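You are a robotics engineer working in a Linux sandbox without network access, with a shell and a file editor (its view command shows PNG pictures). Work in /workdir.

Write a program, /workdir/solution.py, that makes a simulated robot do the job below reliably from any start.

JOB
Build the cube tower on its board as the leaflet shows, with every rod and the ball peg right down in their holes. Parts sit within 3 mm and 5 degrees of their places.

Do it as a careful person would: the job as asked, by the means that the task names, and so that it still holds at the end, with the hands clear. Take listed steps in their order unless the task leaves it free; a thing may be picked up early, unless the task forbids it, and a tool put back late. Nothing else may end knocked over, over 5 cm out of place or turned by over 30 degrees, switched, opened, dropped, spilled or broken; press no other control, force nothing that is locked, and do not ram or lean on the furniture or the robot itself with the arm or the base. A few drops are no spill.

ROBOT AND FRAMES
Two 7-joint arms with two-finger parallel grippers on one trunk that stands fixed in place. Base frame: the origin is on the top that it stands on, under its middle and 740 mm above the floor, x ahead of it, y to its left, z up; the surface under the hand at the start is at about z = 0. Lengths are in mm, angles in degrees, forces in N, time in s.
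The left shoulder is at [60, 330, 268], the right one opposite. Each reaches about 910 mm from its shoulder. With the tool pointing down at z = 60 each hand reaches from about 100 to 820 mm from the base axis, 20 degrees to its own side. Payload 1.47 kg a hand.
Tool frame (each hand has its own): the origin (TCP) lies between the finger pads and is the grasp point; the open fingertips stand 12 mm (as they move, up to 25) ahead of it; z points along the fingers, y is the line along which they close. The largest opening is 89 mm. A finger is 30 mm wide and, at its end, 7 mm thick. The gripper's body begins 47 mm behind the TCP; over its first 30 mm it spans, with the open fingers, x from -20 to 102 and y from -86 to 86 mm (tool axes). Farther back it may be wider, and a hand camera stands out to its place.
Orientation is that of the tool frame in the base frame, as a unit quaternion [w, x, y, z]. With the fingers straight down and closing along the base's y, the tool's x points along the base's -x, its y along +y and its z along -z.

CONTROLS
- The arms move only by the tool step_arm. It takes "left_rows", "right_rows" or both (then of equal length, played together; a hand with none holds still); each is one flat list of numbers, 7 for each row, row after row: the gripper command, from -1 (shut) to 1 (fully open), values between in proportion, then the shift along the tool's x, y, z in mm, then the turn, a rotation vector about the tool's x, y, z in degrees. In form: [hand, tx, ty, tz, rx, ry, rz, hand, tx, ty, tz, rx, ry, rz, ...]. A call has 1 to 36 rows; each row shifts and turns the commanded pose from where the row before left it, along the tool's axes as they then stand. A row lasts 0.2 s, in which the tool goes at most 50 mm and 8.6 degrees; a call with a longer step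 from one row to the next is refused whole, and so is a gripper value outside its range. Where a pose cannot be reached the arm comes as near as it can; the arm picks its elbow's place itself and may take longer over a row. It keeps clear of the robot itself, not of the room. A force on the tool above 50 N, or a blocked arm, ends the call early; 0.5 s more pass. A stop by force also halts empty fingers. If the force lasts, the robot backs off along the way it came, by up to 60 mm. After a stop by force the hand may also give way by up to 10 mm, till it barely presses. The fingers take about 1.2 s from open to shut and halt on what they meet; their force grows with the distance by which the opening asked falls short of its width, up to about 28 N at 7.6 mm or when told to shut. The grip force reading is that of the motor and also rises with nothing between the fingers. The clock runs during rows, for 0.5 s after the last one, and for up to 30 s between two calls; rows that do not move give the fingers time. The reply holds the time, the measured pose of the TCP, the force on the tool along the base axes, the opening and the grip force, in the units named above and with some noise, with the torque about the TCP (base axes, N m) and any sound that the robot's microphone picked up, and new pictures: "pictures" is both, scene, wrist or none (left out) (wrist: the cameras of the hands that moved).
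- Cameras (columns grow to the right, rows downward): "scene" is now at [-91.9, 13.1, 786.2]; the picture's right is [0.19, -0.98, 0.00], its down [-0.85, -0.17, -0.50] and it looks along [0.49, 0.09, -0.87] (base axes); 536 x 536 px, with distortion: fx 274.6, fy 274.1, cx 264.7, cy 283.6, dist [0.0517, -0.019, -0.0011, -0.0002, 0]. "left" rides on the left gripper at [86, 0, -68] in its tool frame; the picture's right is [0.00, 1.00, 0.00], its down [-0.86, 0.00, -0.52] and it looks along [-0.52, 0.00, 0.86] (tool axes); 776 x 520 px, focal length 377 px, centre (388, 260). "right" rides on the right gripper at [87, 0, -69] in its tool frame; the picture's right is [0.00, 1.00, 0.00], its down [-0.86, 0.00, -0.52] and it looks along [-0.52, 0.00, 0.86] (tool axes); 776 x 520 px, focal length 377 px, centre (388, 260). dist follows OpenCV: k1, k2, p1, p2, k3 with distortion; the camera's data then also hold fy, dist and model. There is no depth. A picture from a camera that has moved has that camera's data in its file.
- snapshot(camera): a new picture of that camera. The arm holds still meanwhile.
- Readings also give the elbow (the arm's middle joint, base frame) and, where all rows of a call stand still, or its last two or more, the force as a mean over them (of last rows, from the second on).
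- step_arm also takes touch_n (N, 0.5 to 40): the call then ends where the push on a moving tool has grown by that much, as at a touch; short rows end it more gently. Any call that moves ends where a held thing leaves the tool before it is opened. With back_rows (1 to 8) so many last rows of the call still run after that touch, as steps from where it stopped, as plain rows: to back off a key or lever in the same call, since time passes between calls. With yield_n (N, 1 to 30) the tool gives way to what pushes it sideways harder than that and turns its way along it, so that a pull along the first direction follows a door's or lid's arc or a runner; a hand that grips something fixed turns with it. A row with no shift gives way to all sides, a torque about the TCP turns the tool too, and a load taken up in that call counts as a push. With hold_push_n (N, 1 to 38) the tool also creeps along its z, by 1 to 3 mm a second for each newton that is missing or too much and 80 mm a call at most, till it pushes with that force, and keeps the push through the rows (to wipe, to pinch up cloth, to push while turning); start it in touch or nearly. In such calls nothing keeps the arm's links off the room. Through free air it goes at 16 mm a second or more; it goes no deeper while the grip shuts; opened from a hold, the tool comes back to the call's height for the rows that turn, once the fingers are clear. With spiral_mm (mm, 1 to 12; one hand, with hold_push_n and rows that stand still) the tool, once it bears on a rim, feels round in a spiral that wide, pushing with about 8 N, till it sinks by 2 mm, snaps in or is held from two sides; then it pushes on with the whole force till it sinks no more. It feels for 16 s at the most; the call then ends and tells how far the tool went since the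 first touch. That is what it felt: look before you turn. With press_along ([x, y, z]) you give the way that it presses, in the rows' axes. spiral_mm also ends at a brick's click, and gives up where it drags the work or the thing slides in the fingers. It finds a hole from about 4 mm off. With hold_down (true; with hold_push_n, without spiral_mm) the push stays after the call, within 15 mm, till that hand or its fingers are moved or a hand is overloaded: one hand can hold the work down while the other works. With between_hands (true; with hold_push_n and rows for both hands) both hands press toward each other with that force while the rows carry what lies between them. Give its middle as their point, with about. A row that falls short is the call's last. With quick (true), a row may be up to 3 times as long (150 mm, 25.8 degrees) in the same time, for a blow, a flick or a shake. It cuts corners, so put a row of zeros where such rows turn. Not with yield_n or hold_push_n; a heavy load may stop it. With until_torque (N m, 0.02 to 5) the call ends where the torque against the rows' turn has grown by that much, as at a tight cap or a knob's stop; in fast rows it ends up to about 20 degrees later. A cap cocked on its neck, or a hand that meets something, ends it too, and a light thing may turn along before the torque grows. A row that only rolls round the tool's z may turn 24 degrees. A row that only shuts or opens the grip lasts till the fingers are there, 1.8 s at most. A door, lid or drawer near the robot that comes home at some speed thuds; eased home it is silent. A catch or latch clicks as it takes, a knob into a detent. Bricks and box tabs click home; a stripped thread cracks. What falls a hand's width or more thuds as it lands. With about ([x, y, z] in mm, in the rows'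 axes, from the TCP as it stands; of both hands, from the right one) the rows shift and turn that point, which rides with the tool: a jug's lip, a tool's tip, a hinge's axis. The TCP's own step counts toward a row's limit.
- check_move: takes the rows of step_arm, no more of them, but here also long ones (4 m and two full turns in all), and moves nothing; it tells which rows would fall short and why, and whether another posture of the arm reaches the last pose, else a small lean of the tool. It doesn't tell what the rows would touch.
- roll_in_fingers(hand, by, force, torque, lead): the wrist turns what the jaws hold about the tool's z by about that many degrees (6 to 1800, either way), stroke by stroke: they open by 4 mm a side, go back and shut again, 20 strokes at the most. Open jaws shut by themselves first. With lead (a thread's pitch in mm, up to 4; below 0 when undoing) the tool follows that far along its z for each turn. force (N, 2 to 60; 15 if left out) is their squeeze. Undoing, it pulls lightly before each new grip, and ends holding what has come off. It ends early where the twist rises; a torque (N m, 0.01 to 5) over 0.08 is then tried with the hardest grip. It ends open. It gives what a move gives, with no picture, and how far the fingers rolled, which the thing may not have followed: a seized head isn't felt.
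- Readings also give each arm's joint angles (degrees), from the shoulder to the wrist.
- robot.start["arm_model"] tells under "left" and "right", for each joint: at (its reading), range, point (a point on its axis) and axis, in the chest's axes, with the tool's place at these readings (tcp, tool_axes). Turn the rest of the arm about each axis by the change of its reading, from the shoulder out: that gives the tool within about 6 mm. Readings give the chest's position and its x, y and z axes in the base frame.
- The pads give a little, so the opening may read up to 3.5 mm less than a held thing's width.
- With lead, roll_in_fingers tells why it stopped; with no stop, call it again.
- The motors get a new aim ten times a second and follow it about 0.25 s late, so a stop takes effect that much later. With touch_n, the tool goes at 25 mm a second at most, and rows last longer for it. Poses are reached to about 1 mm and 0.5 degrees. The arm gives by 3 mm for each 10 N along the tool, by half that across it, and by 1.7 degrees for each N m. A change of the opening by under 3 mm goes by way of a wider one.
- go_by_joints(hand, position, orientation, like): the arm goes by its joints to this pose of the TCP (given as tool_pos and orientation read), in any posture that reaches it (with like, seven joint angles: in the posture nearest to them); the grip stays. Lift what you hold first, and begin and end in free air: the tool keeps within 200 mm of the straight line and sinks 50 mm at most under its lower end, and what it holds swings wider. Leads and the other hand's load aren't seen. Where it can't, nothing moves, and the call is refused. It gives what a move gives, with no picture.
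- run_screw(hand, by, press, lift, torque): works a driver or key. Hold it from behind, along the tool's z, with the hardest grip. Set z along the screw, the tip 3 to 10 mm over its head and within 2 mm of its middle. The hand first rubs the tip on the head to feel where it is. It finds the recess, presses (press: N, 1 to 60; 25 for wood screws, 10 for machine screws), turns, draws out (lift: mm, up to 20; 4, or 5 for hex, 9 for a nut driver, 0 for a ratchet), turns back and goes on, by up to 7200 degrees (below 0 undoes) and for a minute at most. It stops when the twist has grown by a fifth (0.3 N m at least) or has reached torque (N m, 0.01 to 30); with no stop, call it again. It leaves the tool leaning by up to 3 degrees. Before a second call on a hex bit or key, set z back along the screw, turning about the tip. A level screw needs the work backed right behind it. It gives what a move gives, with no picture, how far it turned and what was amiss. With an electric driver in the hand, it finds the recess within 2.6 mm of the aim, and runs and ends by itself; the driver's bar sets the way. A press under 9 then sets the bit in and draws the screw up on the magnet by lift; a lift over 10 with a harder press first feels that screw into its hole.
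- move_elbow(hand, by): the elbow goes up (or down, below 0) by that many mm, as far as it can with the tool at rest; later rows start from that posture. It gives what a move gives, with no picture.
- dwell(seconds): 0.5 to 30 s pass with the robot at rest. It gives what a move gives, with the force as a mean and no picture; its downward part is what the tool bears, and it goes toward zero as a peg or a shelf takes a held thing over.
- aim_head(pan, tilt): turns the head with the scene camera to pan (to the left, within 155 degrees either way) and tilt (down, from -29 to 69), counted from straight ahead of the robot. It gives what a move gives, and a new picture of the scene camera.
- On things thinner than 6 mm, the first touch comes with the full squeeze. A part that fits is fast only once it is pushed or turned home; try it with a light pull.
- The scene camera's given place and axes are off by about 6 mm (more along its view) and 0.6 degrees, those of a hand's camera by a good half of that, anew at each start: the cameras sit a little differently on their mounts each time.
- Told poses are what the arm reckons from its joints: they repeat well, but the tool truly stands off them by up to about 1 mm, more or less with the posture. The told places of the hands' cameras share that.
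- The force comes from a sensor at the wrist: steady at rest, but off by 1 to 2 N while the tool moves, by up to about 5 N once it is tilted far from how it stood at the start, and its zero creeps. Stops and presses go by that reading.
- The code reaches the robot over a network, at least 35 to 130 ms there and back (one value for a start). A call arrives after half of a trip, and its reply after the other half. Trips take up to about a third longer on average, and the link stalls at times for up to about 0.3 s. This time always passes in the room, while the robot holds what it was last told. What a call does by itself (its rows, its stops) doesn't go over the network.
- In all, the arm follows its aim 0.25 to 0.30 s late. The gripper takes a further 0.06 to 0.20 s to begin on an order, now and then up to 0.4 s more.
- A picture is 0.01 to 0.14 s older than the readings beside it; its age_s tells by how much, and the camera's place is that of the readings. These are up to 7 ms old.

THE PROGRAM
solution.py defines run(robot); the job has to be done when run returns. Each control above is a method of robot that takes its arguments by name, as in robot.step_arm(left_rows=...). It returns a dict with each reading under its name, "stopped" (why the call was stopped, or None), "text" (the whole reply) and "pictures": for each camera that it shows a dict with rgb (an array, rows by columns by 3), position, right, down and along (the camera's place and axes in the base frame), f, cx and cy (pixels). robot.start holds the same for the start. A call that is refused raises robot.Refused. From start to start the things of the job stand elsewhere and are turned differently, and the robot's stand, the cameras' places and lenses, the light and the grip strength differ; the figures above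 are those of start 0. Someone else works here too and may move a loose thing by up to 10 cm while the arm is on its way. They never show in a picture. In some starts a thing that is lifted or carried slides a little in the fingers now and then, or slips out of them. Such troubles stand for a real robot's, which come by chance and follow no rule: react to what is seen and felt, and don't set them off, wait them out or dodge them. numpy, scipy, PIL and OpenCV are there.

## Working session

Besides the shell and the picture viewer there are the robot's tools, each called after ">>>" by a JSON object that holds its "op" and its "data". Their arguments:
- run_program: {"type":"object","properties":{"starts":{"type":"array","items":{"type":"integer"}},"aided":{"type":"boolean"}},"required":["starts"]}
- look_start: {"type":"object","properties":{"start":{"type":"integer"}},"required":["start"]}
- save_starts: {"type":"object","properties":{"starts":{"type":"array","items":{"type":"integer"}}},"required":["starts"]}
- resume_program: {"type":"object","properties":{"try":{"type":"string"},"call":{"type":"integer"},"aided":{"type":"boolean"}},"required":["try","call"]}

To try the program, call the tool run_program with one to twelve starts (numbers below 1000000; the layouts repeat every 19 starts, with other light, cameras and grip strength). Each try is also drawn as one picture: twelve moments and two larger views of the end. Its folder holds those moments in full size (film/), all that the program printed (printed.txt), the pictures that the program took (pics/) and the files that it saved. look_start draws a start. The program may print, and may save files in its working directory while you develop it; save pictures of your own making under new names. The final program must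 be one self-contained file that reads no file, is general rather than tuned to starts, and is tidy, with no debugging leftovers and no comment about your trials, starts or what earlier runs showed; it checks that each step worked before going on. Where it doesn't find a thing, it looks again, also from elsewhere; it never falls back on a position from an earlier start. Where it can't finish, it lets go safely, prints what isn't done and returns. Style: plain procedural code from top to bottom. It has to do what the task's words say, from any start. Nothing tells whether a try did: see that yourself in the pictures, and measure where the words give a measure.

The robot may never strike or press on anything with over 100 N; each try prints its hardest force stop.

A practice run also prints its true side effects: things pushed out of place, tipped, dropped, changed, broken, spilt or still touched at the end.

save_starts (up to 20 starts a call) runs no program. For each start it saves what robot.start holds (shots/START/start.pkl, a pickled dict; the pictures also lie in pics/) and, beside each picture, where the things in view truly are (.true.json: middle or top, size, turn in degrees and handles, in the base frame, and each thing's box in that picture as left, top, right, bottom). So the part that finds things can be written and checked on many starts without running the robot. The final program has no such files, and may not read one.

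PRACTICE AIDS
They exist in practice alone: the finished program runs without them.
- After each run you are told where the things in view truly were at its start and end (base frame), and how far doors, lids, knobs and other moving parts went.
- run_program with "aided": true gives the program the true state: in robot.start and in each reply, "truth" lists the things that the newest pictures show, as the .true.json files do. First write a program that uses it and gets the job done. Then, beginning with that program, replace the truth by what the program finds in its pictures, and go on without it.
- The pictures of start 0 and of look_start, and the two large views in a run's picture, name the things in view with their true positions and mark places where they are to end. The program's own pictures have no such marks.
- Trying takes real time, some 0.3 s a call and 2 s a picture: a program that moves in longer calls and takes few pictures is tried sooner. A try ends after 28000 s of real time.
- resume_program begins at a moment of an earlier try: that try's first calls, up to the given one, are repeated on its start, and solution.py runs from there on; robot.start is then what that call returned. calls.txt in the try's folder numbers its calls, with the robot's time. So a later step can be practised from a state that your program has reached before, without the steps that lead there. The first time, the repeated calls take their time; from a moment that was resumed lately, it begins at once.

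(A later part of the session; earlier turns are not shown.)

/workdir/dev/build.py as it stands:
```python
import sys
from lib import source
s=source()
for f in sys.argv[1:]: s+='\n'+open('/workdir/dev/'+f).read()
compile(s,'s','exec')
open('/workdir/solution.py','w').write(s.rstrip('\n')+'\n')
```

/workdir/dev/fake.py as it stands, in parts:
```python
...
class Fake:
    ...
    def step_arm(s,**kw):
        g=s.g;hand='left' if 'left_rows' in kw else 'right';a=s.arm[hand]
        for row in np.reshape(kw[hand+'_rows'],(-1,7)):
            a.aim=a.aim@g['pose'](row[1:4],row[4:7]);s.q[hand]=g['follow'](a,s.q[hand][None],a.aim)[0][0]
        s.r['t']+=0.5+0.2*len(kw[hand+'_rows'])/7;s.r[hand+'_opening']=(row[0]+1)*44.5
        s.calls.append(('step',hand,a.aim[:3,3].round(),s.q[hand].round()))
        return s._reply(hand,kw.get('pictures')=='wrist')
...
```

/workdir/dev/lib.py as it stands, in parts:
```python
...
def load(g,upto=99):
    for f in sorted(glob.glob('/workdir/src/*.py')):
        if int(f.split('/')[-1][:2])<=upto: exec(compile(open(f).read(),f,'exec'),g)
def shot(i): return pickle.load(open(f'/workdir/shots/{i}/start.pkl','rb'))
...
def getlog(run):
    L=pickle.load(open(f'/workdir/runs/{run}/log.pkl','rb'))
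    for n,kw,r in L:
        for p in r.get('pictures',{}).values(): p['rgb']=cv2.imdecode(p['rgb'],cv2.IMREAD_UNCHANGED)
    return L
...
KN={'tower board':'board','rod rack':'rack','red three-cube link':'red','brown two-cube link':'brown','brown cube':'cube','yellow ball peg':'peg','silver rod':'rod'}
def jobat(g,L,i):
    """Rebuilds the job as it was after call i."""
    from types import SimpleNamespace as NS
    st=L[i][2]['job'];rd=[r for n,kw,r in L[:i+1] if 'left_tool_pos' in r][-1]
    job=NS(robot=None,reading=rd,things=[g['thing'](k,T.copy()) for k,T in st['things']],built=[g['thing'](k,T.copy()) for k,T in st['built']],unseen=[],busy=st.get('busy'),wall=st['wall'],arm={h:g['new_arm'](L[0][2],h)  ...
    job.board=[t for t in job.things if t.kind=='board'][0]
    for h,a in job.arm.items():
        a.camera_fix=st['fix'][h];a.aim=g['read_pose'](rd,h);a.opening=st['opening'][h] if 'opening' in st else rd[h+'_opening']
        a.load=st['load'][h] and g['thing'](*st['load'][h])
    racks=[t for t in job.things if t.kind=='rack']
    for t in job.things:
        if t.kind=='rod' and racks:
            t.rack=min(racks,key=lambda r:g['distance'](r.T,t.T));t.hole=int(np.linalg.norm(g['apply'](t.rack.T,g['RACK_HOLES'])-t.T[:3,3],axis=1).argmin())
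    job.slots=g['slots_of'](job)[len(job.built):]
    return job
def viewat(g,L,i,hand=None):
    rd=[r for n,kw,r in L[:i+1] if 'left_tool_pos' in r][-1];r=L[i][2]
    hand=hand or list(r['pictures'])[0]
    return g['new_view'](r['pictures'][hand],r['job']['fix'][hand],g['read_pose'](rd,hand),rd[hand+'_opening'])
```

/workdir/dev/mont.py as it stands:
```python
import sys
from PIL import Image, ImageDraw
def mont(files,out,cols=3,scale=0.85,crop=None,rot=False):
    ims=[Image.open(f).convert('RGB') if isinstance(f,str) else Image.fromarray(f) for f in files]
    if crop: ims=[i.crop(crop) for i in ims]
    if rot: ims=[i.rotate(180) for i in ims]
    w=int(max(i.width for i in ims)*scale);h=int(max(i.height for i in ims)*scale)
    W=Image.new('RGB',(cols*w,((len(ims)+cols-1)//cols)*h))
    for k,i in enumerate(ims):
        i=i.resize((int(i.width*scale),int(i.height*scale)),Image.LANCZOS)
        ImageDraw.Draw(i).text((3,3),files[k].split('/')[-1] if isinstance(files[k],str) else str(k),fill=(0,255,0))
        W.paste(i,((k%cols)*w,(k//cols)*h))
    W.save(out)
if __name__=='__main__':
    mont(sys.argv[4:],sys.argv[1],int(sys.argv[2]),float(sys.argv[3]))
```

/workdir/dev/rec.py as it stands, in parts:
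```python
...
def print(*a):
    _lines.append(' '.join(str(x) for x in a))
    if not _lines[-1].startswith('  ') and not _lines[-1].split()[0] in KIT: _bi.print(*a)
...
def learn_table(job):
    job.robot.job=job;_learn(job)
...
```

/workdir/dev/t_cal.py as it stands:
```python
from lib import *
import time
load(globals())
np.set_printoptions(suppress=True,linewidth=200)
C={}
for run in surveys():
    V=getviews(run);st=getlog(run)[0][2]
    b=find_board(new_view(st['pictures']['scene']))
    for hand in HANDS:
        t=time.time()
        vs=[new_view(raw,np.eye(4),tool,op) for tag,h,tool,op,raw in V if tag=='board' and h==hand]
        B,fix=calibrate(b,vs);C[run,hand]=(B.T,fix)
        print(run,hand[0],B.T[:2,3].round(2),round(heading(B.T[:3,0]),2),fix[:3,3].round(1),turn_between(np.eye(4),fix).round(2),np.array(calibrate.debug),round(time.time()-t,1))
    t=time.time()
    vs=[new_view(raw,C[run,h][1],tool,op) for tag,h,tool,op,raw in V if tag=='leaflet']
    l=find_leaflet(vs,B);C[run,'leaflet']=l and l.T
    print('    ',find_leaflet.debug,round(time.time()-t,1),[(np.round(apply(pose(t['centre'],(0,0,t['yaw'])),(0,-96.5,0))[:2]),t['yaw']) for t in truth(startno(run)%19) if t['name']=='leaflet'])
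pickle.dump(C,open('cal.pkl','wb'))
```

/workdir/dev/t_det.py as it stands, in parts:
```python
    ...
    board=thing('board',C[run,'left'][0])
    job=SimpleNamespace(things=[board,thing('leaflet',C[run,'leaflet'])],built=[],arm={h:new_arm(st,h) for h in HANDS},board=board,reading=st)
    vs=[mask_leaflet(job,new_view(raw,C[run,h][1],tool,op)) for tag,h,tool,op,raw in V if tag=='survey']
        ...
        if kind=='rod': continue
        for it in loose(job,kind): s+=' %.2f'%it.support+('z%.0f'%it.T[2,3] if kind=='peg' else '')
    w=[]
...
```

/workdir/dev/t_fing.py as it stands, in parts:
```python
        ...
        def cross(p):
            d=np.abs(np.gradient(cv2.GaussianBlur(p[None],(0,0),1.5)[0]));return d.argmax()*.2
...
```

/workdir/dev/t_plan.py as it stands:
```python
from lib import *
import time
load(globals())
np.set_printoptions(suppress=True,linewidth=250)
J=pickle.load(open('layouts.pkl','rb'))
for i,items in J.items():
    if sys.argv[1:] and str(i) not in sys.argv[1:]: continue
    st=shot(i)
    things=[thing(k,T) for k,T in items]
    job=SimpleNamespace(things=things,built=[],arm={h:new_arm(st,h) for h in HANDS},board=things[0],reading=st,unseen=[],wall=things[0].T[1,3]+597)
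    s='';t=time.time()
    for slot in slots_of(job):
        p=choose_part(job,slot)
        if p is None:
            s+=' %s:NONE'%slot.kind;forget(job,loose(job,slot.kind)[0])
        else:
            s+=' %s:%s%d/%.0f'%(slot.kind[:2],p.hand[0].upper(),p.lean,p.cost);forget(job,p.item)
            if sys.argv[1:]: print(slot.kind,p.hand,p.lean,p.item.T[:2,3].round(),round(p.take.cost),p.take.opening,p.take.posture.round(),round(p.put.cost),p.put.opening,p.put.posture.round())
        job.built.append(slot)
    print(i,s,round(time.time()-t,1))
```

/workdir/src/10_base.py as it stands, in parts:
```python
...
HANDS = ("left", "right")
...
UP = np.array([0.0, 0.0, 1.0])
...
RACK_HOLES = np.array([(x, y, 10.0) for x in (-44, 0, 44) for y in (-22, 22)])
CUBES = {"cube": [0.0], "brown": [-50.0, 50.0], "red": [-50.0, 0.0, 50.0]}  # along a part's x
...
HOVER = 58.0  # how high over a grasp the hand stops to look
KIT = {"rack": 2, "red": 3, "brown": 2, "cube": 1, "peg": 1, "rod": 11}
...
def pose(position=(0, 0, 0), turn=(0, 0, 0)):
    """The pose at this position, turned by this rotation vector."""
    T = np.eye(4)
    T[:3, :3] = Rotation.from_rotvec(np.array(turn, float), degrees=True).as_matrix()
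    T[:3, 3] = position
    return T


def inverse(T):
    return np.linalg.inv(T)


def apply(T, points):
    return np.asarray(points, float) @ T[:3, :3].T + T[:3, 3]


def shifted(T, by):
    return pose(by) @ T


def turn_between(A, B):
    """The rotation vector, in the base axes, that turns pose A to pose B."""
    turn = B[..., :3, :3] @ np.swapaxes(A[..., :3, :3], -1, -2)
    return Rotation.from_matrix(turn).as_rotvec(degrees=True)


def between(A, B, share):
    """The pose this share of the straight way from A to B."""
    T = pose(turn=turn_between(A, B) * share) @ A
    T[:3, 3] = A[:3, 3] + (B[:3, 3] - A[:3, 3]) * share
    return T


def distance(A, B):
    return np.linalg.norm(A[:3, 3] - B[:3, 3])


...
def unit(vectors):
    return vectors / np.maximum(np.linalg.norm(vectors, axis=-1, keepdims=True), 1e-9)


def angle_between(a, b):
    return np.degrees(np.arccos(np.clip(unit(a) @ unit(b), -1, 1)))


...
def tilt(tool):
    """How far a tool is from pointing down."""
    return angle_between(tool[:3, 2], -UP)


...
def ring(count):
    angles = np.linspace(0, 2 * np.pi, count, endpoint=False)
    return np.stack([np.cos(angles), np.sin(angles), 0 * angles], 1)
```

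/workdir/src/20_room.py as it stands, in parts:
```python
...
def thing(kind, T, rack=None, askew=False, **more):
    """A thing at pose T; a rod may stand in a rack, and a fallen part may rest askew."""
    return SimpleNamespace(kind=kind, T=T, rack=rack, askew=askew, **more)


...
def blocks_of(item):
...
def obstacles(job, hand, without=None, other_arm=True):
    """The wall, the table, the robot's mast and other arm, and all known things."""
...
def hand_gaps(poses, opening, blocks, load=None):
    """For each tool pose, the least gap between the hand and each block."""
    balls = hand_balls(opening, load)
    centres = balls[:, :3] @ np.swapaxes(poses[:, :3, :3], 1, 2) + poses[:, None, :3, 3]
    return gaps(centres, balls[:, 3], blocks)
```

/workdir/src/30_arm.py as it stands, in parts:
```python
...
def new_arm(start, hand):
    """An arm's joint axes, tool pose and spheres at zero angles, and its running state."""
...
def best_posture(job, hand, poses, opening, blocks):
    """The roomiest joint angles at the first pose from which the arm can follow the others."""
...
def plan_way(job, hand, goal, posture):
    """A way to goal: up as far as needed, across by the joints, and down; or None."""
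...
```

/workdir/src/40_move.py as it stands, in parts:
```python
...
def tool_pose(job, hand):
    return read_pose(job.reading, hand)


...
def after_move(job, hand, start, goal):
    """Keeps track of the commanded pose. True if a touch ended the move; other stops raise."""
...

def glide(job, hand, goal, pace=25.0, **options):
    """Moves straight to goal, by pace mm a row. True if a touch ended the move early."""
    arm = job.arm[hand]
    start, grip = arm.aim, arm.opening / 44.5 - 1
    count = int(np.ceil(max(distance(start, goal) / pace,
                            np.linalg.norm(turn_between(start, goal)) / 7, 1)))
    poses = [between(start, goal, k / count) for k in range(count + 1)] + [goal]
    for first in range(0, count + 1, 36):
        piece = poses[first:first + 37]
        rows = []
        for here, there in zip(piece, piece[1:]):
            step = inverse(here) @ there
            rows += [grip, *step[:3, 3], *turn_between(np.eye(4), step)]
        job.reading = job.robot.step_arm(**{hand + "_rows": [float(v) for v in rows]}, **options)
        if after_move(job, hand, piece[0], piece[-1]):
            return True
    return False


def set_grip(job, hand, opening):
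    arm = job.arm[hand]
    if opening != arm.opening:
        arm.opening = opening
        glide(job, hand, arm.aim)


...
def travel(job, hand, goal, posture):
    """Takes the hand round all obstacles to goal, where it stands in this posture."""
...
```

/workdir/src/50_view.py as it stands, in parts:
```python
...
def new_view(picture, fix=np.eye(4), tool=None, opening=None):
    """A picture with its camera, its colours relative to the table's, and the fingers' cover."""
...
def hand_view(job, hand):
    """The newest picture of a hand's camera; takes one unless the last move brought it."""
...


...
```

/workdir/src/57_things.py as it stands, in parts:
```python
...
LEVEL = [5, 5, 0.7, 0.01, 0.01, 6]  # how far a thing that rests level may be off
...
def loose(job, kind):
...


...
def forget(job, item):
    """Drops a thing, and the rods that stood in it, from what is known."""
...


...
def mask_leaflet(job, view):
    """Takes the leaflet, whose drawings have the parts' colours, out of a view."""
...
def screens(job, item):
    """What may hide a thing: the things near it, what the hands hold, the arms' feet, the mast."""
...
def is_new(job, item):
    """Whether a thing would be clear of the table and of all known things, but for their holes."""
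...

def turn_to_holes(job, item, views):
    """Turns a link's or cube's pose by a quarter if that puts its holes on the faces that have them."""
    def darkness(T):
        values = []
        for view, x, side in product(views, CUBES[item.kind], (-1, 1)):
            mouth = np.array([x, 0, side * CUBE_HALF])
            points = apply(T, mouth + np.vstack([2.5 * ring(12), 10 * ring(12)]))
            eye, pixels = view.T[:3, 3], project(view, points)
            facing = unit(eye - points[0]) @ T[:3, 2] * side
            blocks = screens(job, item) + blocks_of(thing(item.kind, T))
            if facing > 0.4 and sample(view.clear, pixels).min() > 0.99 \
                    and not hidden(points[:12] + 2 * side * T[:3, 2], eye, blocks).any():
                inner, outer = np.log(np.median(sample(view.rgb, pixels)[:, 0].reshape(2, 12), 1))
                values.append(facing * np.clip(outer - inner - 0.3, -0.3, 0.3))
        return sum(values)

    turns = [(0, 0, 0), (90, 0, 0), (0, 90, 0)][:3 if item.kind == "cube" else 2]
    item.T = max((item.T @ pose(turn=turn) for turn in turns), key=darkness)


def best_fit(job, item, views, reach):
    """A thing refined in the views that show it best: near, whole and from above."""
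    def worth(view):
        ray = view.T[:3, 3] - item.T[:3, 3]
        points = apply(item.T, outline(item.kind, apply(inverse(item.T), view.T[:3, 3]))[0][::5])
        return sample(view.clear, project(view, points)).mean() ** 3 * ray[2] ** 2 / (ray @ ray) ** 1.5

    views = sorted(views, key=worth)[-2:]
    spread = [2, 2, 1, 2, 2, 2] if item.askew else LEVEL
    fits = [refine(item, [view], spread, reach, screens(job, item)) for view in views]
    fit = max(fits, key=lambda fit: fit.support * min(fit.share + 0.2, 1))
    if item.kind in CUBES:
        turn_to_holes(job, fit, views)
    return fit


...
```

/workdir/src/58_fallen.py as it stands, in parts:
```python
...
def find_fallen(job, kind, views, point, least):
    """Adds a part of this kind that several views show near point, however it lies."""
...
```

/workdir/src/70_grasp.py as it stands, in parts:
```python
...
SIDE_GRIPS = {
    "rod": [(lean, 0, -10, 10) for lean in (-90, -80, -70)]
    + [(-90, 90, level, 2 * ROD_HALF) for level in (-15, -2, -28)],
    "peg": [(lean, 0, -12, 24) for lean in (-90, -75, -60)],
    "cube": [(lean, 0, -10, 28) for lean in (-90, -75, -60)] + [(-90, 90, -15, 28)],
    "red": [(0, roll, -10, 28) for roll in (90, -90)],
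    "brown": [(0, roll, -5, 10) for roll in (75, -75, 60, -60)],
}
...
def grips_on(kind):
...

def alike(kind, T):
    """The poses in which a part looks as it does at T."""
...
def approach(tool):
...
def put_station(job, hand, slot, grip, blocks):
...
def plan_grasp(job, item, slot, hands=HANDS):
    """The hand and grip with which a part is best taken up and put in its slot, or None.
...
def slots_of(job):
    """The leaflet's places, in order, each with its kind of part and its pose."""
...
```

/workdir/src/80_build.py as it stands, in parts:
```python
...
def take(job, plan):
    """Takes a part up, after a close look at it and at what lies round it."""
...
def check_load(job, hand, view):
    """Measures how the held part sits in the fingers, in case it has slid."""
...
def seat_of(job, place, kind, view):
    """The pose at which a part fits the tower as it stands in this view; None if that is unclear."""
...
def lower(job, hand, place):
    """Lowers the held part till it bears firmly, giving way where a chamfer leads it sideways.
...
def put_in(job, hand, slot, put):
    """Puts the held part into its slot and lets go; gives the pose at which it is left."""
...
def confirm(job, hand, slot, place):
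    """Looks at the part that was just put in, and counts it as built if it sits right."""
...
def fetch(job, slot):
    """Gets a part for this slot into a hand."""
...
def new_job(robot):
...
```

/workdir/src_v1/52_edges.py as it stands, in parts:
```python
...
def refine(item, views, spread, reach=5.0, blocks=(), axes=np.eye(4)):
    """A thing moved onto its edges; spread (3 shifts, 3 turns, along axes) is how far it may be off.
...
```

```bash
cd /workdir/dev; cat > t_z.py <<'E'
from lib import *
load(globals());G=globals()
np.set_printoptions(suppress=True,linewidth=200,precision=2)
R={}
for run_ in ('008_start31','008_start32','008_start35','008_start36','008_start37'):
  L=getlog(run_)
  for i,(n,kw,r) in enumerate(L):
    if n=='snapshot' and 'take' in r['where']:
        job=jobat(G,L,i);v=mask_leaflet(job,viewat(G,L,i));p=v.tool[:3,3];lean=round(angle_between(v.tool[:3,2],-UP)*np.sign(-v.tool[2,0]))
        it=min([t for t in job.things if t.kind in KIT],key=lambda t:np.linalg.norm(t.T[:2,3]-apply(v.tool,(0,0,15))[:2]))
        kind=it.kind
        if kind=='peg':continue
        if kind=='rod': it=it.rack
        z0=10 if kind=='rod' else 14
        for name,sp in (('z.7',LEVEL),('z0',[5,5,.01,.01,.01,6])):
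            T=it.T.copy();T[2,3]=z0
            f=refine(thing(it.kind,T),[v],sp,4,screens(job,it))
            pts=apply(f.T,RACK_HOLES+(0,0,12)) if kind=='rod' else f.T[None,:3,3]
            es=[q-t['centre'] for q in pts for t in r['truth'] if KN.get(t['name'])==kind and np.linalg.norm(q-t['centre'])<6]
            if es:
                e=np.mean(es,0);ax=unit(v.tool[:3,0]*(1,1,0))
                R.setdefault((kind=='rod',lean,name),[]).append([e@ax,e@np.cross(UP,ax),e[2],f.support])
for k in sorted(R): print(k,len(R[k]),np.mean(R[k],0),np.std(R[k],0))
E
python3 t_z.py; python3 t_cal.py 2>&1 | cut -c1-170 | head -18; python3 t_det.py | cut -c1-170
```

```text
(False, -12, 'z.7') 1 [-0.46 -0.24 -1.2   0.95] [0. 0. 0. 0.]
(False, -12, 'z0') 1 [ 0.01 -0.24 -0.    0.82] [0. 0. 0. 0.]
(False, 0, 'z.7') 27 [-0.28 -0.03 -0.61  0.82] [0.77 0.54 0.41 0.06]
(False, 0, 'z0') 27 [ 0.03 -0.03 -0.    0.8 ] [0.66 0.53 0.   0.06]
(True, -12, 'z.7') 3 [-0.31  0.02 -0.88  0.77] [0.8  0.54 0.26 0.17]
(True, -12, 'z0') 3 [-0.21  0.09 -0.    0.77] [0.78 0.62 0.   0.18]
(True, 0, 'z.7') 37 [-0.2   0.25 -0.77  0.85] [0.54 0.92 0.57 0.11]
(True, 0, 'z0') 37 [ 0.01  0.23 -0.    0.79] [0.47 0.88 0.   0.14]
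(True, 1, 'z.7') 1 [ 0.01  2.47 -1.25  0.75] [0. 0. 0. 0.]
(True, 1, 'z0') 1 [0.49 2.44 0.   0.51] [0. 0. 0. 0.]
(True, 12, 'z.7') 9 [-0.42 -0.01 -0.97  0.77] [0.91 0.76 0.5  0.09]
(True, 12, 'z0') 9 [-0.23  0.18 -0.    0.64] [1.03 0.74 0.   0.12]
(True, 24, 'z.7') 5 [-0.13 -0.06 -0.71  0.81] [0.86 0.46 0.45 0.13]
(True, 24, 'z0') 5 [ 0.16  0.   -0.    0.72] [0.74 0.47 0.   0.14]
005_start0 l [335.18  20.49] 0.39 [  5.   -1.5 -10.8] [-0.26 -0.1  -0.33] [0.3  0.51 0.61 0.48] 0.7
005_start0 r [335.1   19.92] 0.18 [ 3.   0.4 -1.5] [-0.29 -0.04  0.08] [0.51 0.34 0.44 0.6 ] 0.7
     [(0.93, array([565.,  10.]), -92), (0.74, array([563., -93.]), -92)] 2.0 []
006_start20 l [333.97  19.79] -0.06 [0.3 0.5 2.8] [-0.18 -0.06 -0.16] [0.39 0.43 0.44 0.42] 0.7
006_start20 r [334.43  19.43] -0.09 [ 1.   3.  -1.2] [0.11 0.27 0.28] [0.4  0.5  0.32 0.36] 0.7
     [(0.94, array([569.,  42.]), -91), (0.75, array([569., -61.]), -90)] 2.0 []
006_start21 l [285.13 -79.98] 0.23 [-1.1 -1.5 -6.9] [-0.14 -0.02 -0.28] [0.37 0.37 0.6  0.66] 0.7
006_start21 r [285.4  -79.71] 0.71 [-3.9  2.8 -5.7] [-0.5  -0.06  0.06] [0.38 0.42 0.34 0.54] 0.7
     [(0.94, array([520., -80.]), -90), (0.74, array([ 523., -182.]), -89)] 2.0 [(array([518., -80.]), -90.0)]
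006_start22 l [335.14 -80.  ] 0.15 [ 0.9 -1.4 -0.9] [-0.02  0.02 -0.13] [0.43 0.43 0.52 0.46] 0.7
006_start22 r [335.08 -79.45] -0.15 [-1.9 -1.3 -4.9] [-0.01  0.1   0.13] [0.4  0.44 0.33 0.48] 0.7
     [(0.97, array([ 578., -117.]), -90), (0.74, array([ 578., -219.]), -90)] 2.1 []
006_start23 l [335.13 -79.84] 0.02 [-1.9  1.5 -2.2] [0.04 0.1  0.12] [0.31 0.48 0.53 0.4 ] 0.7
006_start23 r [335.22 -79.65] -0.01 [-0.3  1.3  2.1] [0.11 0.35 0.17] [0.34 0.48 0.36 0.43] 0.7
     [(0.9, array([580., -95.]), -91), (0.75, array([583.,   5.]), -90)] 2.3 []
005_start5 l [ 334.62 -130.87] -0.45 [ 2.  -4.7 -1.7] [-0.02  0.12  0.12] [0.36 0.43 0.7  0.61] 0.7
005_start5 r [ 335.33 -129.19] 0.47 [-1.5 -2.5  6.2] [-0.01 -0.08  0.03] [0.45 0.45 0.4  0.56] 0.7
     [(0.88, array([ 535., -177.]), -89), (0.74, array([533., -74.]), -89)] 2.3 []Traceback (most recent call last):
  File "/workdir/dev/t_det.py", line 13, in <module>
    take_stock(job,vs,table_area(job))
    ~~~~~~~~~~^^^^^^^^^^^^^^^^^^^^^^^^
  File "/workdir/src/57_things.py", line 183, in take_stock
    find(job, kind, views, area)
    ~~~~^^^^^^^^^^^^^^^^^^^^^^^^
  File "/workdir/src/57_things.py", line 139, in find
    fits = [best_fit(job, item, views, 6) for item in hopes if is_new(job, item)]
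                                                               ~~~~~~^^^^^^^^^^^
  File "/workdir/src/57_things.py", line 66, in is_new
    if setbacks(job, item) > 1:
       ~~~~~~~~^^^^^^^^^^^
  File "/workdir/src/57_things.py", line 37, in setbacks
    and abs(abs(other.T[2, 2]) - abs(item.T[2, 2])) < 0.3 for other in job.failed)
                                                                       ^^^^^^^^^^
AttributeError: 'types.SimpleNamespace' object has no attribute 'failed'
```

```bash
cd /workdir/src; python3 - <<'E'
def sub(f,a,b,n=1):
    s=open(f).read();assert a in s,(f,a);open(f,'w').write(s.replace(a,b) if n==0 else s.replace(a,b,n))
sub('57_things.py','''    if item.kind in CUBES:
        turn_to_holes(job, fit, views)
    return fit
''','''    if not item.askew:
        fit.T[2, 3] = item.T[2, 3]
    if item.kind in CUBES:
        turn_to_holes(job, fit, views)
    return fit
''')
sub('58_fallen.py','''    if item.kind in CUBES:
        turn_to_holes(job, fit, views)
    singles''','''    if level:
        fit.T[2, 3] = item.T[2, 3]
    if item.kind in CUBES:
        turn_to_holes(job, fit, views)
    singles''')
sub('../dev/lib.py',"unseen=[],busy=st.get('busy')","unseen=[],failed=[],lost_at=None,given_up=0,busy=st.get('busy')")
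sub('../dev/t_det.py',"board=board,reading=st)","board=board,reading=st,failed=[],slots=[])")
sub('../dev/t_det.py',"""s+=' %.2f'%it.support+""","""s+=' %.2f'%it.support+('SIDE' if abs(it.T[2,2])<.9 else '')+""")
sub('../dev/t_plan.py',"unseen=[],","unseen=[],failed=[],busy=None,")
sub('../dev/t_plan.py',"p.hand[0].upper(),p.lean,","p.hand[0].upper(),round(tilt(p.grip.T)),")
sub('../dev/t_plan.py',"p.hand,p.lean,","p.hand,tilt(p.grip.T),")
E
cd ../dev; python3 t_det.py | cut -c1-140 & python3 t_plan.py 0 2 9 14 | grep -v '^[a-z]' ; wait
cat > t_side.py <<'E'
# how clear is the upright/side decision in close views of upright links?
from lib import *
load(globals());G=globals()
src=open('../src/57_things.py').read();a=src.index('def turn_to_holes');b=src.index('def best_fit')
exec(src[a:b].replace("    item.T = max(","    D.append([round(darkness(item.T @ pose(turn=t)),2) for t in turns])\n    item.T = max("))
bad=0;n=0;al=[]
for run_ in ('008_start31','008_start32','008_start35','008_start36','008_start37'):
  L=getlog(run_)
  for i,(n_,kw,r) in enumerate(L):
    if n_=='snapshot' and 'take' in r['where']:
        job=jobat(G,L,i);v=mask_leaflet(job,viewat(G,L,i));p=v.tool[:3,3]
        for it in job.things:
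            if it.kind in CUBES and np.linalg.norm(it.T[:2,3]-p[:2])<170:
                D=[];f=best_fit(job,it,[v],4)
                if f.share>.35 and f.support>.55:
                    n+=1;m=D[0][0]-max(D[0][1:]);al.append(m)
                    if m<0.1: print(run_,i,it.kind,D,round(f.share,2))
print(n,np.percentile(al,[1,10,50]))
E
python3 t_side.py
```

```text
0  ro:R0/4 ro:R0/0 ro:L0/0 ro:L12/7 br:R0/10 br:L24/39 ro:R0/9 ro:R0/4 ro:L0/3 ro:L12/8 re:R0/4 re:L0/4 ro:L0/8 ro:L0/6 re:R0/3 ro:L12/8 cu:L12/10 pe:R0/0 7.3
2  ro:L0/8 ro:L0/0 ro:L0/8 ro:L12/8 br:L0/3 br:L0/2 ro:L0/7 ro:L0/8 ro:L0/8 ro:L12/9 re:R0/2 re:R0/3 ro:L12/7 ro:L0/8 re:R0/6 ro:R0/8 cu:L0/3 pe:L0/8 13.3
9  ro:R0/4 ro:R0/0 ro:L0/0 ro:L0/0 br:L0/1 br:R0/11 ro:R0/7 ro:R0/0 ro:L0/0 ro:L0/0 re:R0/3 re:R0/3 ro:R0/11 ro:L0/0 re:R24/17 ro:L0/0 cu:L0/2 pe:R0/2 2.9
0  | rack 0.98 0.97 | red 0.90 0.89 0.81 | brown 0.84 0.77 | cube 0.94 | peg 1.00z30 | rod 5.9 ['0.21 602', '0.15 605', '0.16 608']
20  | rack 0.92 0.78 | red 0.87 0.86 0.85 | brown 0.89 0.80 | cube 0.86 | peg 1.00z38 | rod 5.3 ['0.18 612', '0.13 612', '0.15 600']
21  | rack 0.93 0.83 | red 0.90 0.89 0.89 | brown 0.84 0.84 | cube 0.93 | peg 0.94z38 | rod 5.0 ['0.23 600', '0.16 600', '0.17 606']
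22  | rack 0.94 0.86 | red 0.89 0.86 0.85 | brown 0.87 0.81 | cube 0.97 | peg 1.00z30 | rod 5.3 ['0.25 585', '0.16 585', '0.16 606']
23  | rack 0.94 0.86 | red 0.95 0.92 0.91 | brown 0.93 0.92 | cube 0.89 | peg 0.97z38 | rod 4.9 ['0.24 609', '0.19 609', '0.16 609']
5  | rack 0.93 0.84 | red 0.94 0.93 0.83 | brown 0.86 0.80 | cube 0.93 | peg 0.89z38 | rod 5.1 ['0.25 606', '0.20 603', '0.26 603']
25  | rack 0.96 0.75 | red 0.90 0.87 0.83 | brown 0.86 0.82 | cube 0.93 | peg 1.00z30 | rod 5.0 ['0.25 609', '0.16 606', '0.16 606']
26  | rack 0.92 0.90 | red 0.90 0.83 0.77 | brown 0.83 0.82 | cube 0.86 | peg 1.00z30 | rod 5.0 ['0.25 626', '0.19 626', '0.17 608']
27  | rack 0.90 0.89 | red 0.92 0.92 0.90 | brown 0.74 0.73 | cube 0.84 | peg 1.00z30 | rod 5.1 ['0.10 606', '0.03 606', '0.25 603']
28  | rack 0.87 0.82 | red 0.94 0.88 0.85 | brown 0.81 0.70 | cube 0.79 | peg 1.00z38 | rod 5.0 ['0.22 612', '0.19 612', '0.16 606']
15  | rack 0.95 0.88 | red 0.93 0.91 0.83 | brown 0.97 0.87 | cube 0.95 | peg 0.97z30 | rod 5.0 ['0.25 590', '0.17 590', '0.21 599']
008_start35 186 cube [[0, 0, np.float64(-0.22)]] 0.83
008_start36 206 cube [[0, np.float64(-0.12), 0]] 0.89
008_start36 372 cube [[0, 0, np.float64(-0.13)]] 0.44
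008_start37 69 red [[0, 0]] 0.57
008_start37 141 brown [[0, 0]] 0.43
008_start37 158 cube [[0, 0, 0]] 0.69
50 [0.   0.   0.49]
```

```bash
cd /workdir/dev; cat > t_fall2.py <<'E'
from lib import *
import time,copy
load(globals());G=globals()
D=pickle.load(open('fallen.pkl','rb'));out=[];found={}
for k,d in enumerate(D):
    if k and D[k-1]['run']!=d['run']: found={}
    job=d['job'];kind=d['kind'];job.failed=[];job.slots=slots_of(job)
    for a in job.arm.values(): a.avoided=[]
    for t in job.things: t.askew=False;t.rack=getattr(t,'rack',None)
    views=[mask_leaflet(job,new_view(v.raw,inverse(v.told)@v.T,v.tool,v.opening)) for v in d['views']]
    for f in sum(found.values(),[]):
        if is_new(job,f): job.things.append(f)
    n=len(job.things);find_fallen(job,kind,views,d['point'],0.55);found[k]=job.things[n:]
    if found[k]:
        f=found[k][0];c=apply(f.T,(0,0,-9*(kind=='peg')))
        if any(KN.get(t_['name'])==kind and np.linalg.norm(t_['centre']-c)<5 for t_ in d['truth']): out.append((k,job,f))
pickle.dump(out,open('found.pkl','wb'));print(len(out))
E
python3 t_fall2.py | tail -1
cat > t_fallplan.py <<'E'
from lib import *
import time,copy
load(globals());G=globals()
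for k,job,f in pickle.load(open('found.pkl','rb')):
    if sys.argv[1:] and str(k) not in sys.argv[1:]: continue
    if abs(f.T[2,2])>0.99 and not sys.argv[1:]: continue
    slots=slots_of(job);s='';t=time.time()
    for i in {'rod':(0,7,12,15),'brown':(4,5),'red':(10,14),'cube':(16,),'peg':(17,)}[f.kind]:
        job.built=slots[:i];job.slots=slots[i:]
        p=plan_grasp(job,f,slots[i])
        if p is None: s+=' %d:NONE'%i;continue
        s+=' %d:%s%d/%d/w%d/%.0f'%(i,p.hand[0].upper(),round(tilt(p.take.place@p.grip.T)),round(tilt(p.grip.T)),p.grip.width,p.cost)
        if p.put:
            j=copy.deepcopy(job);arm=j.arm[p.hand];f2=[x for x in j.things if x.kind==f.kind and distance(x.T,f.T)<.1][0];forget(j,f2)
            arm.aim=shifted(p.take.place@p.grip.T,UP*HOVER);arm.opening=0.;arm.load=thing(f.kind,inverse(p.grip.T));j.reading=dict(j.reading);j.reading[p.hand+'_joint angles']=p.take.posture
            if j.busy==p.hand and plan_way(j,p.hand,shifted(p.put.place@p.grip.T,UP*28),p.put.posture) is None: s+='!noway'
    print(k,f.kind,f.T[:3,3].round(),'t%d'%angle_between(f.T[:3,2],UP),s,'%.0fs'%(time.time()-t))
E
python3 t_fallplan.py
```

```text
31
5 cube [311. 236.  33.] t90  16:R0/90/w28/247 0s
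7 red [378. 101.  34.] t89  10:NONE 14:NONE 0s
8 brown [252. 295.  25.] t11  4:R13/24/w10/46 5:R1/12/w10/43 1s
15 red [370. -61.  44.] t13  10:NONE 14:NONE 0s
16 rod [ 343. -183.    5.] t90  0:NONE 7:NONE 12:NONE 15:NONE 1s
18 rod [352. 111.  12.] t77  0:L13/90/w48/235 7:L13/90/w48/235 12:L13/90/w48/236 15:L13/90/w48/236 4s
28 red [432. -98.  14.] t89  10:R0/90/w28/18 14:R0/90/w28/48!noway 8s
33 red [ 336. -116.   34.] t90  10:R0/90/w28/26 14:NONE 1s
34 rod [ 258. -137.   25.] t90  0:R0/90/w48/217 7:NONE 12:NONE 15:NONE 2s
35 red [ 333. -232.   30.] t22  10:L19/12/w28/23 14:R23/0/w28/28 1s
```

```bash
cd /workdir/dev; cat > t_why.py <<'E'
from lib import *
load(globals());G=globals()
np.set_printoptions(suppress=True,linewidth=200,precision=1)
for k,job,f in pickle.load(open('found.pkl','rb')):
    if str(k) not in sys.argv[1:]: continue
    print('==',k,f.kind,f.T[:3,3],job.board.T[:3,3],[(t.kind,t.T[:3,3]) for t in job.things if t is not f and distance(t.T,f.T)<70])
    slot=slots_of(job)[{'rod':0,'brown':4,'red':10,'cube':16,'peg':17}[f.kind]];job.built=slots_of(job)[:{'rod':0,'brown':4,'red':10,'cube':16,'peg':17}[f.kind]]
    hand=job.busy;blocks=obstacles(job,hand,f);names=['wall','table']+['robot']*(len(blocks)-2-sum(len(blocks_of(t)) for t in job.things+job.built if t is not f))+[t.kind for t in job.things+job.built if t is not f for b in blocks_of(t)]
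    own=[(T,h,r,-3.) for T,h,r,_ in blocks_of(f)];names+=['own']*len(own)
    for g in grips_on(f.kind):
        pl=sorted(alike(f.kind,f.T),key=lambda p:tilt(p@g.T))[:2]
        if tilt(pl[0]@g.T)>40: continue
        s=''
        for p in pl:
            room=hand_gaps(approach(p@g.T),g.width+8,blocks+own).min(0);s+=' | t%.0f %s %.1f'%(tilt(p@g.T),names[room.argmin()],room.min())
            if room.min()>=0: s+=' post %.0f'%best_posture(job,hand,approach(p@g.T)[[0,2,5]],g.width+8,blocks)[1]
        put=put_station(job,hand,slot,g,blocks)
        print(round(tilt(g.T)),g.width,s,' put',put and round(put.cost))
E
python3 t_why.py 5 7 15 16 18 34
```

```text
== 5 cube [311.5 235.9  33.1] [335.2  19.6  10. ] [('rack', array([308.1, 229.3,   9.1])), ('rod', array([282.1, 187.6,  31.1])), ('rod', array([330. , 227.2,  31.2])), ('rod', array([286.2, 231.4,  31.1])), ('rod', array([334.2, 271. ,  31.2])), ('rod', array([290.4, 275.2,  31.2]))]
90 28  | t0 rod -9.3 | t0 rod -9.0  put 6
75 28  | t15 rod -9.0 | t15 rod -10.5  put 6
60 28  | t30 rod -9.1 | t30 rod -9.4  put 5
90 28  | t0 rod 2.2 post 11 | t0 rod 2.2 post 11  put None
== 7 red [378.4 101.2  34. ] [335.2  19.6  10. ] [('rod', array([330.9,  86.4,  44. ]))]
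90 28  | t0 brown -16.1 | t0 brown -16.1  put None
90 28  | t0 brown -16.1 | t0 brown -16.1  put None
== 15 red [369.9 -61.4  44.3] [334.8 -80.4  10. ] [('board', array([334.8, -80.4,  10. ])), ('rod', array([331.4, -68.2,  44. ])), ('brown', array([370.8,  -6.1,  34. ])), ('rod', array([326.5, -95.3,  44. ]))]
0 28.0  | t13 brown -9.7 | t13 brown -9.7  put 1
12 28.0  | t12 brown -9.8 | t22 brown -8.2  put 2
12 28.0  | t12 brown -9.8 | t22 brown -8.2  put 2
24 28.0  | t20 rod -12.3 | t33 brown -9.7  put 3
24 28.0  | t20 rod -12.3 | t33 brown -9.7  put 2
36 28.0  | t31 rod -19.6 | t44 rod -18.0  put 4
== 16 rod [ 342.9 -182.6    5. ] [334.8 -80.4  10. ] []
90 10  | t0 board -9.1 | t0 board -6.5  put None
80 10  | t10 board -6.0 | t10 board -9.4  put None
70 10  | t20 board -5.6 | t20 board -9.6  put None
90 48.0  | t0 board -11.1 | t0 board -11.1  put None
90 48.0  | t0 rack -0.9 | t0 board -12.3  put None
90 48.0  | t0 board -12.3 | t0 rack -0.9  put None
== 18 rod [352.1 110.9  12.1] [334.8 -80.4  10. ] [('rack', array([286.8, 105.8,   8.3])), ('rod', array([317.5, 144.2,  30.3])), ('cube', array([369.5, 134.5,  13.2]))]
48 10.0  | t29 rod -17.4 | t34 rod -10.9  put None
90 10  | t13 cube -6.3 | t13 cube -7.4  put None
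80 10  | t3 cube -5.1 | t20 cube -10.0  put None
70 10  | t7 cube -5.0 | t20 cube -9.3  put None
90 48.0  | t13 rack 0.0 post 0 | t13 rack 0.0 post 0  put None
90 48.0  | t13 rack 0.1 post 0 | t13 rack -0.0  put None
90 48.0  | t13 rack -0.0 | t13 rack 0.1 post 0  put None
== 34 rod [ 257.8 -137.1   25. ] [ 284.6 -129.5   10. ] [('board', array([ 284.6, -129.5,   10. ])), ('rod', array([ 270.7, -117.8,   44. ])), ('rod', array([ 268.7, -189.5,   44. ]))]
90 10  | t0 rod -9.4 | t0 rod -6.9  put None
80 10  | t10 rod -8.1 | t10 rod -5.4  put None
70 10  | t20 rod -5.3 | t20 rod -1.9  put None
90 48.0  | t0 board 4.3 post 6 | t0 board 4.3 post 7  put None
90 48.0  | t0 board 4.3 post 3 | t0 board 4.3 post 7  put None
90 48.0  | t0 board 4.3 post 7 | t0 board 4.3 post 4  put None
```

```bash
cd /workdir/dev; cat > t_put.py <<'E'
from lib import *
import time
load(globals())
np.set_printoptions(suppress=True,linewidth=250,precision=1)
J=pickle.load(open('layouts.pkl','rb'))
for i in [int(a) for a in sys.argv[1:]]:
    st=shot(i);things=[thing(k,T) for k,T in J[i]]
    job=SimpleNamespace(things=things,built=[],arm={h:new_arm(st,h) for h in HANDS},board=things[0],reading=st,unseen=[],failed=[],busy=None,wall=things[0].T[1,3]+597)
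    for n,slot in enumerate(slots_of(job)):
        near=min(loose(job,slot.kind),key=lambda t:distance(t.T,job.board.T));forget(job,near)
        s=''
        if n in (0,2,3,4,5,6,9,10,11,12,14,15,16,17):
          for g in grips_on(slot.kind)[7:]:
            if g.width>40: continue
            s+=' |%d'%round(tilt(g.T))
            for h in HANDS:
                blocks=obstacles(job,h,other_arm=False)
                p=put_station(job,h,slot,g,blocks)
                if p: s+=' %s%.0f'%(h[0],p.cost)
                else:
                    ok=[pl for pl in alike(slot.kind,slot.T) if pl[2,2]>0 and hand_gaps(approach(pl@g.T),g.width+8,blocks).min()>=0]
                    s+=' %s-(%d)'%(h[0],len(ok))
          print(i,n,slot.kind,s,flush=True)
        job.built.append(slot)
E
python3 t_put.py 0 > /tmp/o1 & python3 t_put.py 5 >/tmp/o2; wait; cat /tmp/o1 /tmp/o2
```

```text
0 0 rod  |90 l-(0) r-(0) |80 l35 r30 |70 l16 r16
0 2 rod  |90 l-(0) r-(0) |80 l27 r26 |70 l18 r22
0 3 rod  |90 l-(0) r-(0) |80 l40 r44 |70 l37 r17
0 4 brown  |75 l-(1) r-(1) |75 l-(1) r-(1) |60 l-(2) r-(2) |60 l-(2) r-(2)
0 5 brown  |75 l-(0) r-(0) |75 l-(0) r-(0) |60 l-(0) r-(0) |60 l-(0) r-(0)
0 6 rod  |90 l26 r-(7) |80 l23 r24 |70 l18 r20
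0 9 rod  |90 l49 r41 |80 l24 r25 |70 l21 r18
0 10 red  |90 l36 r-(1) |90 l33 r-(1)
0 11 red  |90 l-(1) r6 |90 l-(1) r8
0 12 rod  |90 l26 r-(5) |80 l23 r23 |70 l19 r19
0 14 red  |90 l-(2) r-(2) |90 l-(2) r-(2)
0 15 rod  |90 l29 r36 |80 l23 r23 |70 l18 r19
0 16 cube  |90 l6 r7 |75 l6 r6 |60 l5 r5 |90 l-(0) r-(0)
0 17 peg  |90 l6 r6 |75 l6 r6 |60 l4 r5
5 0 rod  |90 l-(0) r-(0) |80 l23 r26 |70 l17 r16
5 2 rod  |90 l-(0) r-(0) |80 l26 r28 |70 l20 r16
5 3 rod  |90 l-(0) r-(0) |80 l28 r30 |70 l24 r16
5 4 brown  |75 l39 r53 |75 l43 r51 |60 l6 r23 |60 l9 r21
5 5 brown  |75 l36 r-(1) |75 l40 r-(1) |60 l35 r28 |60 l39 r25
5 6 rod  |90 l42 r26 |80 l24 r24 |70 l21 r18
5 9 rod  |90 l39 r26 |80 l32 r25 |70 l30 r20
5 10 red  |90 l9 r6 |90 l7 r3
5 11 red  |90 l-(1) r4 |90 l-(1) r8
5 12 rod  |90 l26 r25 |80 l23 r23 |70 l19 r18
5 14 red  |90 l-(2) r-(2) |90 l-(2) r-(2)
5 15 rod  |90 l48 r46 |80 l19 r22 |70 l16 r18
5 16 cube  |90 l7 r6 |75 l7 r5 |60 l6 r5 |90 l-(0) r-(0)
5 17 peg  |90 l7 r6 |75 l1 r5 |60 l5 r5
```

```bash
cd /workdir/src; python3 - <<'E'
def sub(f,a,b,n=1):
    s=open(f).read();assert a in s,(f,a);open(f,'w').write(s.replace(a,b) if n==0 else s.replace(a,b,n))
sub('70_grasp.py','''    "rod": [(lean, 0, -10, 10) for lean in (-90, -80, -70)]
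''','''    "rod": [(lean, 0, -10, 10) for lean in (-90, -80, -70)] + [(-90, 0, 8, 10)]
''')
sub('70_grasp.py','''[(0, roll, -10, 28) for roll in (90, -90)]''','''[(lean, roll, -10, 28) for lean in (0, -20, -40) for roll in (90, -90)]''')
sub('70_grasp.py','''[(0, roll, -5, 10) for roll in (75, -75, 60, -60)]''','''[(lean, roll, -5, 10) for lean in (0, -24) for roll in (75, -75, 60, -60)]''')
s=open('40_move.py').read()
a=s.index('def glide(');b=s.index('def set_grip(')
s=s[:a]+'''def move_through(job, hand, poses, **options):
    """Moves through these poses, a row for each. True if a touch ended the move early."""
    arm = job.arm[hand]
    poses = [arm.aim] + poses + poses[-1:]
    for first in range(0, len(poses) - 1, 36):
        piece = poses[first:first + 37]
        rows = []
        for here, there in zip(piece, piece[1:]):
            step = inverse(here) @ there
            rows += [arm.opening / 44.5 - 1, *step[:3, 3], *turn_between(np.eye(4), step)]
        job.reading = job.robot.step_arm(**{hand + "_rows": [float(v) for v in rows]}, **options)
        if after_move(job, hand, piece[0], piece[-1]):
            return True
    return False


def glide(job, hand, goal, pace=25.0, **options):
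    """Moves straight to goal, by pace mm a row. True if a touch ended the move early."""
    start = job.arm[hand].aim
    rows = max(distance(start, goal) / pace, np.linalg.norm(turn_between(start, goal)) / 7, 1)
    shares = np.linspace(0, 1, int(np.ceil(rows)) + 1)[1:]
    return move_through(job, hand, [between(start, goal, share) for share in shares], **options)


'''+s[b:]
open('40_move.py','w').write(s)
E
cd ../dev; python3 t_put.py 0 | grep -v 'rod\|cube\|peg' > /tmp/o1 & python3 t_put.py 5 | grep -v 'rod\|cube\|peg' >/tmp/o2; wait; cat /tmp/o1 /tmp/o2
cat > exp5.py <<'E'

def lower2(job, hand, place, radii, press):
    arm = job.arm[hand]
    goal = place @ inverse(arm.load.T)
    glide(job, hand, shifted(goal, UP * 18))
    hs=[]
    for radius in radii:
        glide(job, hand, shifted(goal, -UP * 3), pace=2.5, touch_n=5)
        height = (tool_pose(job, hand) - goal)[2, 3];hs.append(round(float(height),1))
        if height < 3 or not radius:
            break
        pressed = shifted(arm.aim, -UP * press)
        move_through(job, hand, [shifted(pressed, radius * out) for out in np.vstack([ring(8), ring(8)[:1]])] + [pressed])
    return hs

def run(robot):
    job = new_job(robot)
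    learn_table(job)
    job.slots = slots_of(job)
    rng=np.random.default_rng(1)
    global LEANS
    for slot,lean in zip(job.slots[:3],(24,0,-24)):
        LEANS=(lean,)
        fetch(job,slot);hand=job.busy;arm=job.arm[hand];load=arm.load
        put=put_station(job, hand, slot, SimpleNamespace(T=inverse(load.T), width=load.width), obstacles(job, hand))
        travel(job, hand, shifted(put.place @ inverse(arm.load.T), UP * 28), put.posture)
        place=put.place
        for size in (0.8,1.5,2.2):
            res={'old':[],'A':[],'B':[]}
            for ang in rng.uniform(0,90)+np.arange(4)*90:
                view = hand_view(job, hand);check_load(job, hand, view);place = seat_of(job, place, 'rod', view)
                aim=shifted(place,size*np.array([np.cos(np.radians(ang)),np.sin(np.radians(ang)),0]))
                for m in res:
                    if m=='old': hs=[round(float(lower(job,hand,aim)),1)]
                    elif m=='A': hs=lower2(job,hand,aim,(1.2,2.0,2.8,0),2.5)
                    else: hs=lower2(job,hand,aim,(2,3,0),1.2)
                    res[m].append('/'.join('%.0f'%h for h in hs))
                    glide(job, hand, shifted(arm.aim, UP * (28 - hs[-1])), pace=6)
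            print('lean',lean,size,res,(place-put.place)[:2,3].round(1))
        confirm(job, hand, slot, put_in(job, hand, slot, put))
E
python3 build.py exp5.py rec.py
```

```text
0 4 brown  |75 l-(1) r-(1) |75 l-(1) r-(1) |60 l-(2) r-(2) |60 l-(2) r-(2) |76 l-(0) r-(0) |76 l-(0) r-(0) |63 l-(1) r-(1) |63 l-(1) r-(1)
0 5 brown  |75 l-(0) r-(0) |75 l-(0) r-(0) |60 l-(0) r-(0) |60 l-(0) r-(0) |76 l-(1) r31 |76 l-(0) r-(0) |63 l28 r24 |63 l-(0) r-(0)
0 10 red  |90 l36 r-(1) |90 l33 r-(1) |90 l8 r-(1) |90 l22 r-(1) |90 l8 r-(1) |90 l-(1) r-(1)
0 11 red  |90 l-(1) r6 |90 l-(1) r8 |90 l-(1) r24 |90 l-(1) r8 |90 l-(1) r-(1) |90 l-(1) r8
0 14 red  |90 l-(2) r-(2) |90 l-(2) r-(2) |90 l-(0) r-(0) |90 l-(0) r-(0) |90 l-(0) r-(0) |90 l-(0) r-(0)
5 4 brown  |75 l39 r53 |75 l43 r51 |60 l6 r23 |60 l9 r21 |76 l-(0) r-(0) |76 l-(0) r-(0) |63 l-(0) r-(0) |63 l-(0) r-(0)
5 5 brown  |75 l36 r-(1) |75 l40 r-(1) |60 l35 r28 |60 l39 r25 |76 l-(0) r-(0) |76 l-(1) r-(1) |63 l-(0) r-(0) |63 l-(1) r-(1)
5 10 red  |90 l9 r6 |90 l7 r3 |90 l29 r-(1) |90 l12 r3 |90 l15 r-(1) |90 l23 r4
5 11 red  |90 l-(1) r4 |90 l-(1) r8 |90 l-(1) r22 |90 l-(1) r8 |90 l-(1) r-(1) |90 l-(1) r18
5 14 red  |90 l-(2) r-(2) |90 l-(2) r-(2) |90 l-(0) r-(0) |90 l-(0) r-(0) |90 l-(0) r-(0) |90 l-(0) r-(0)
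```

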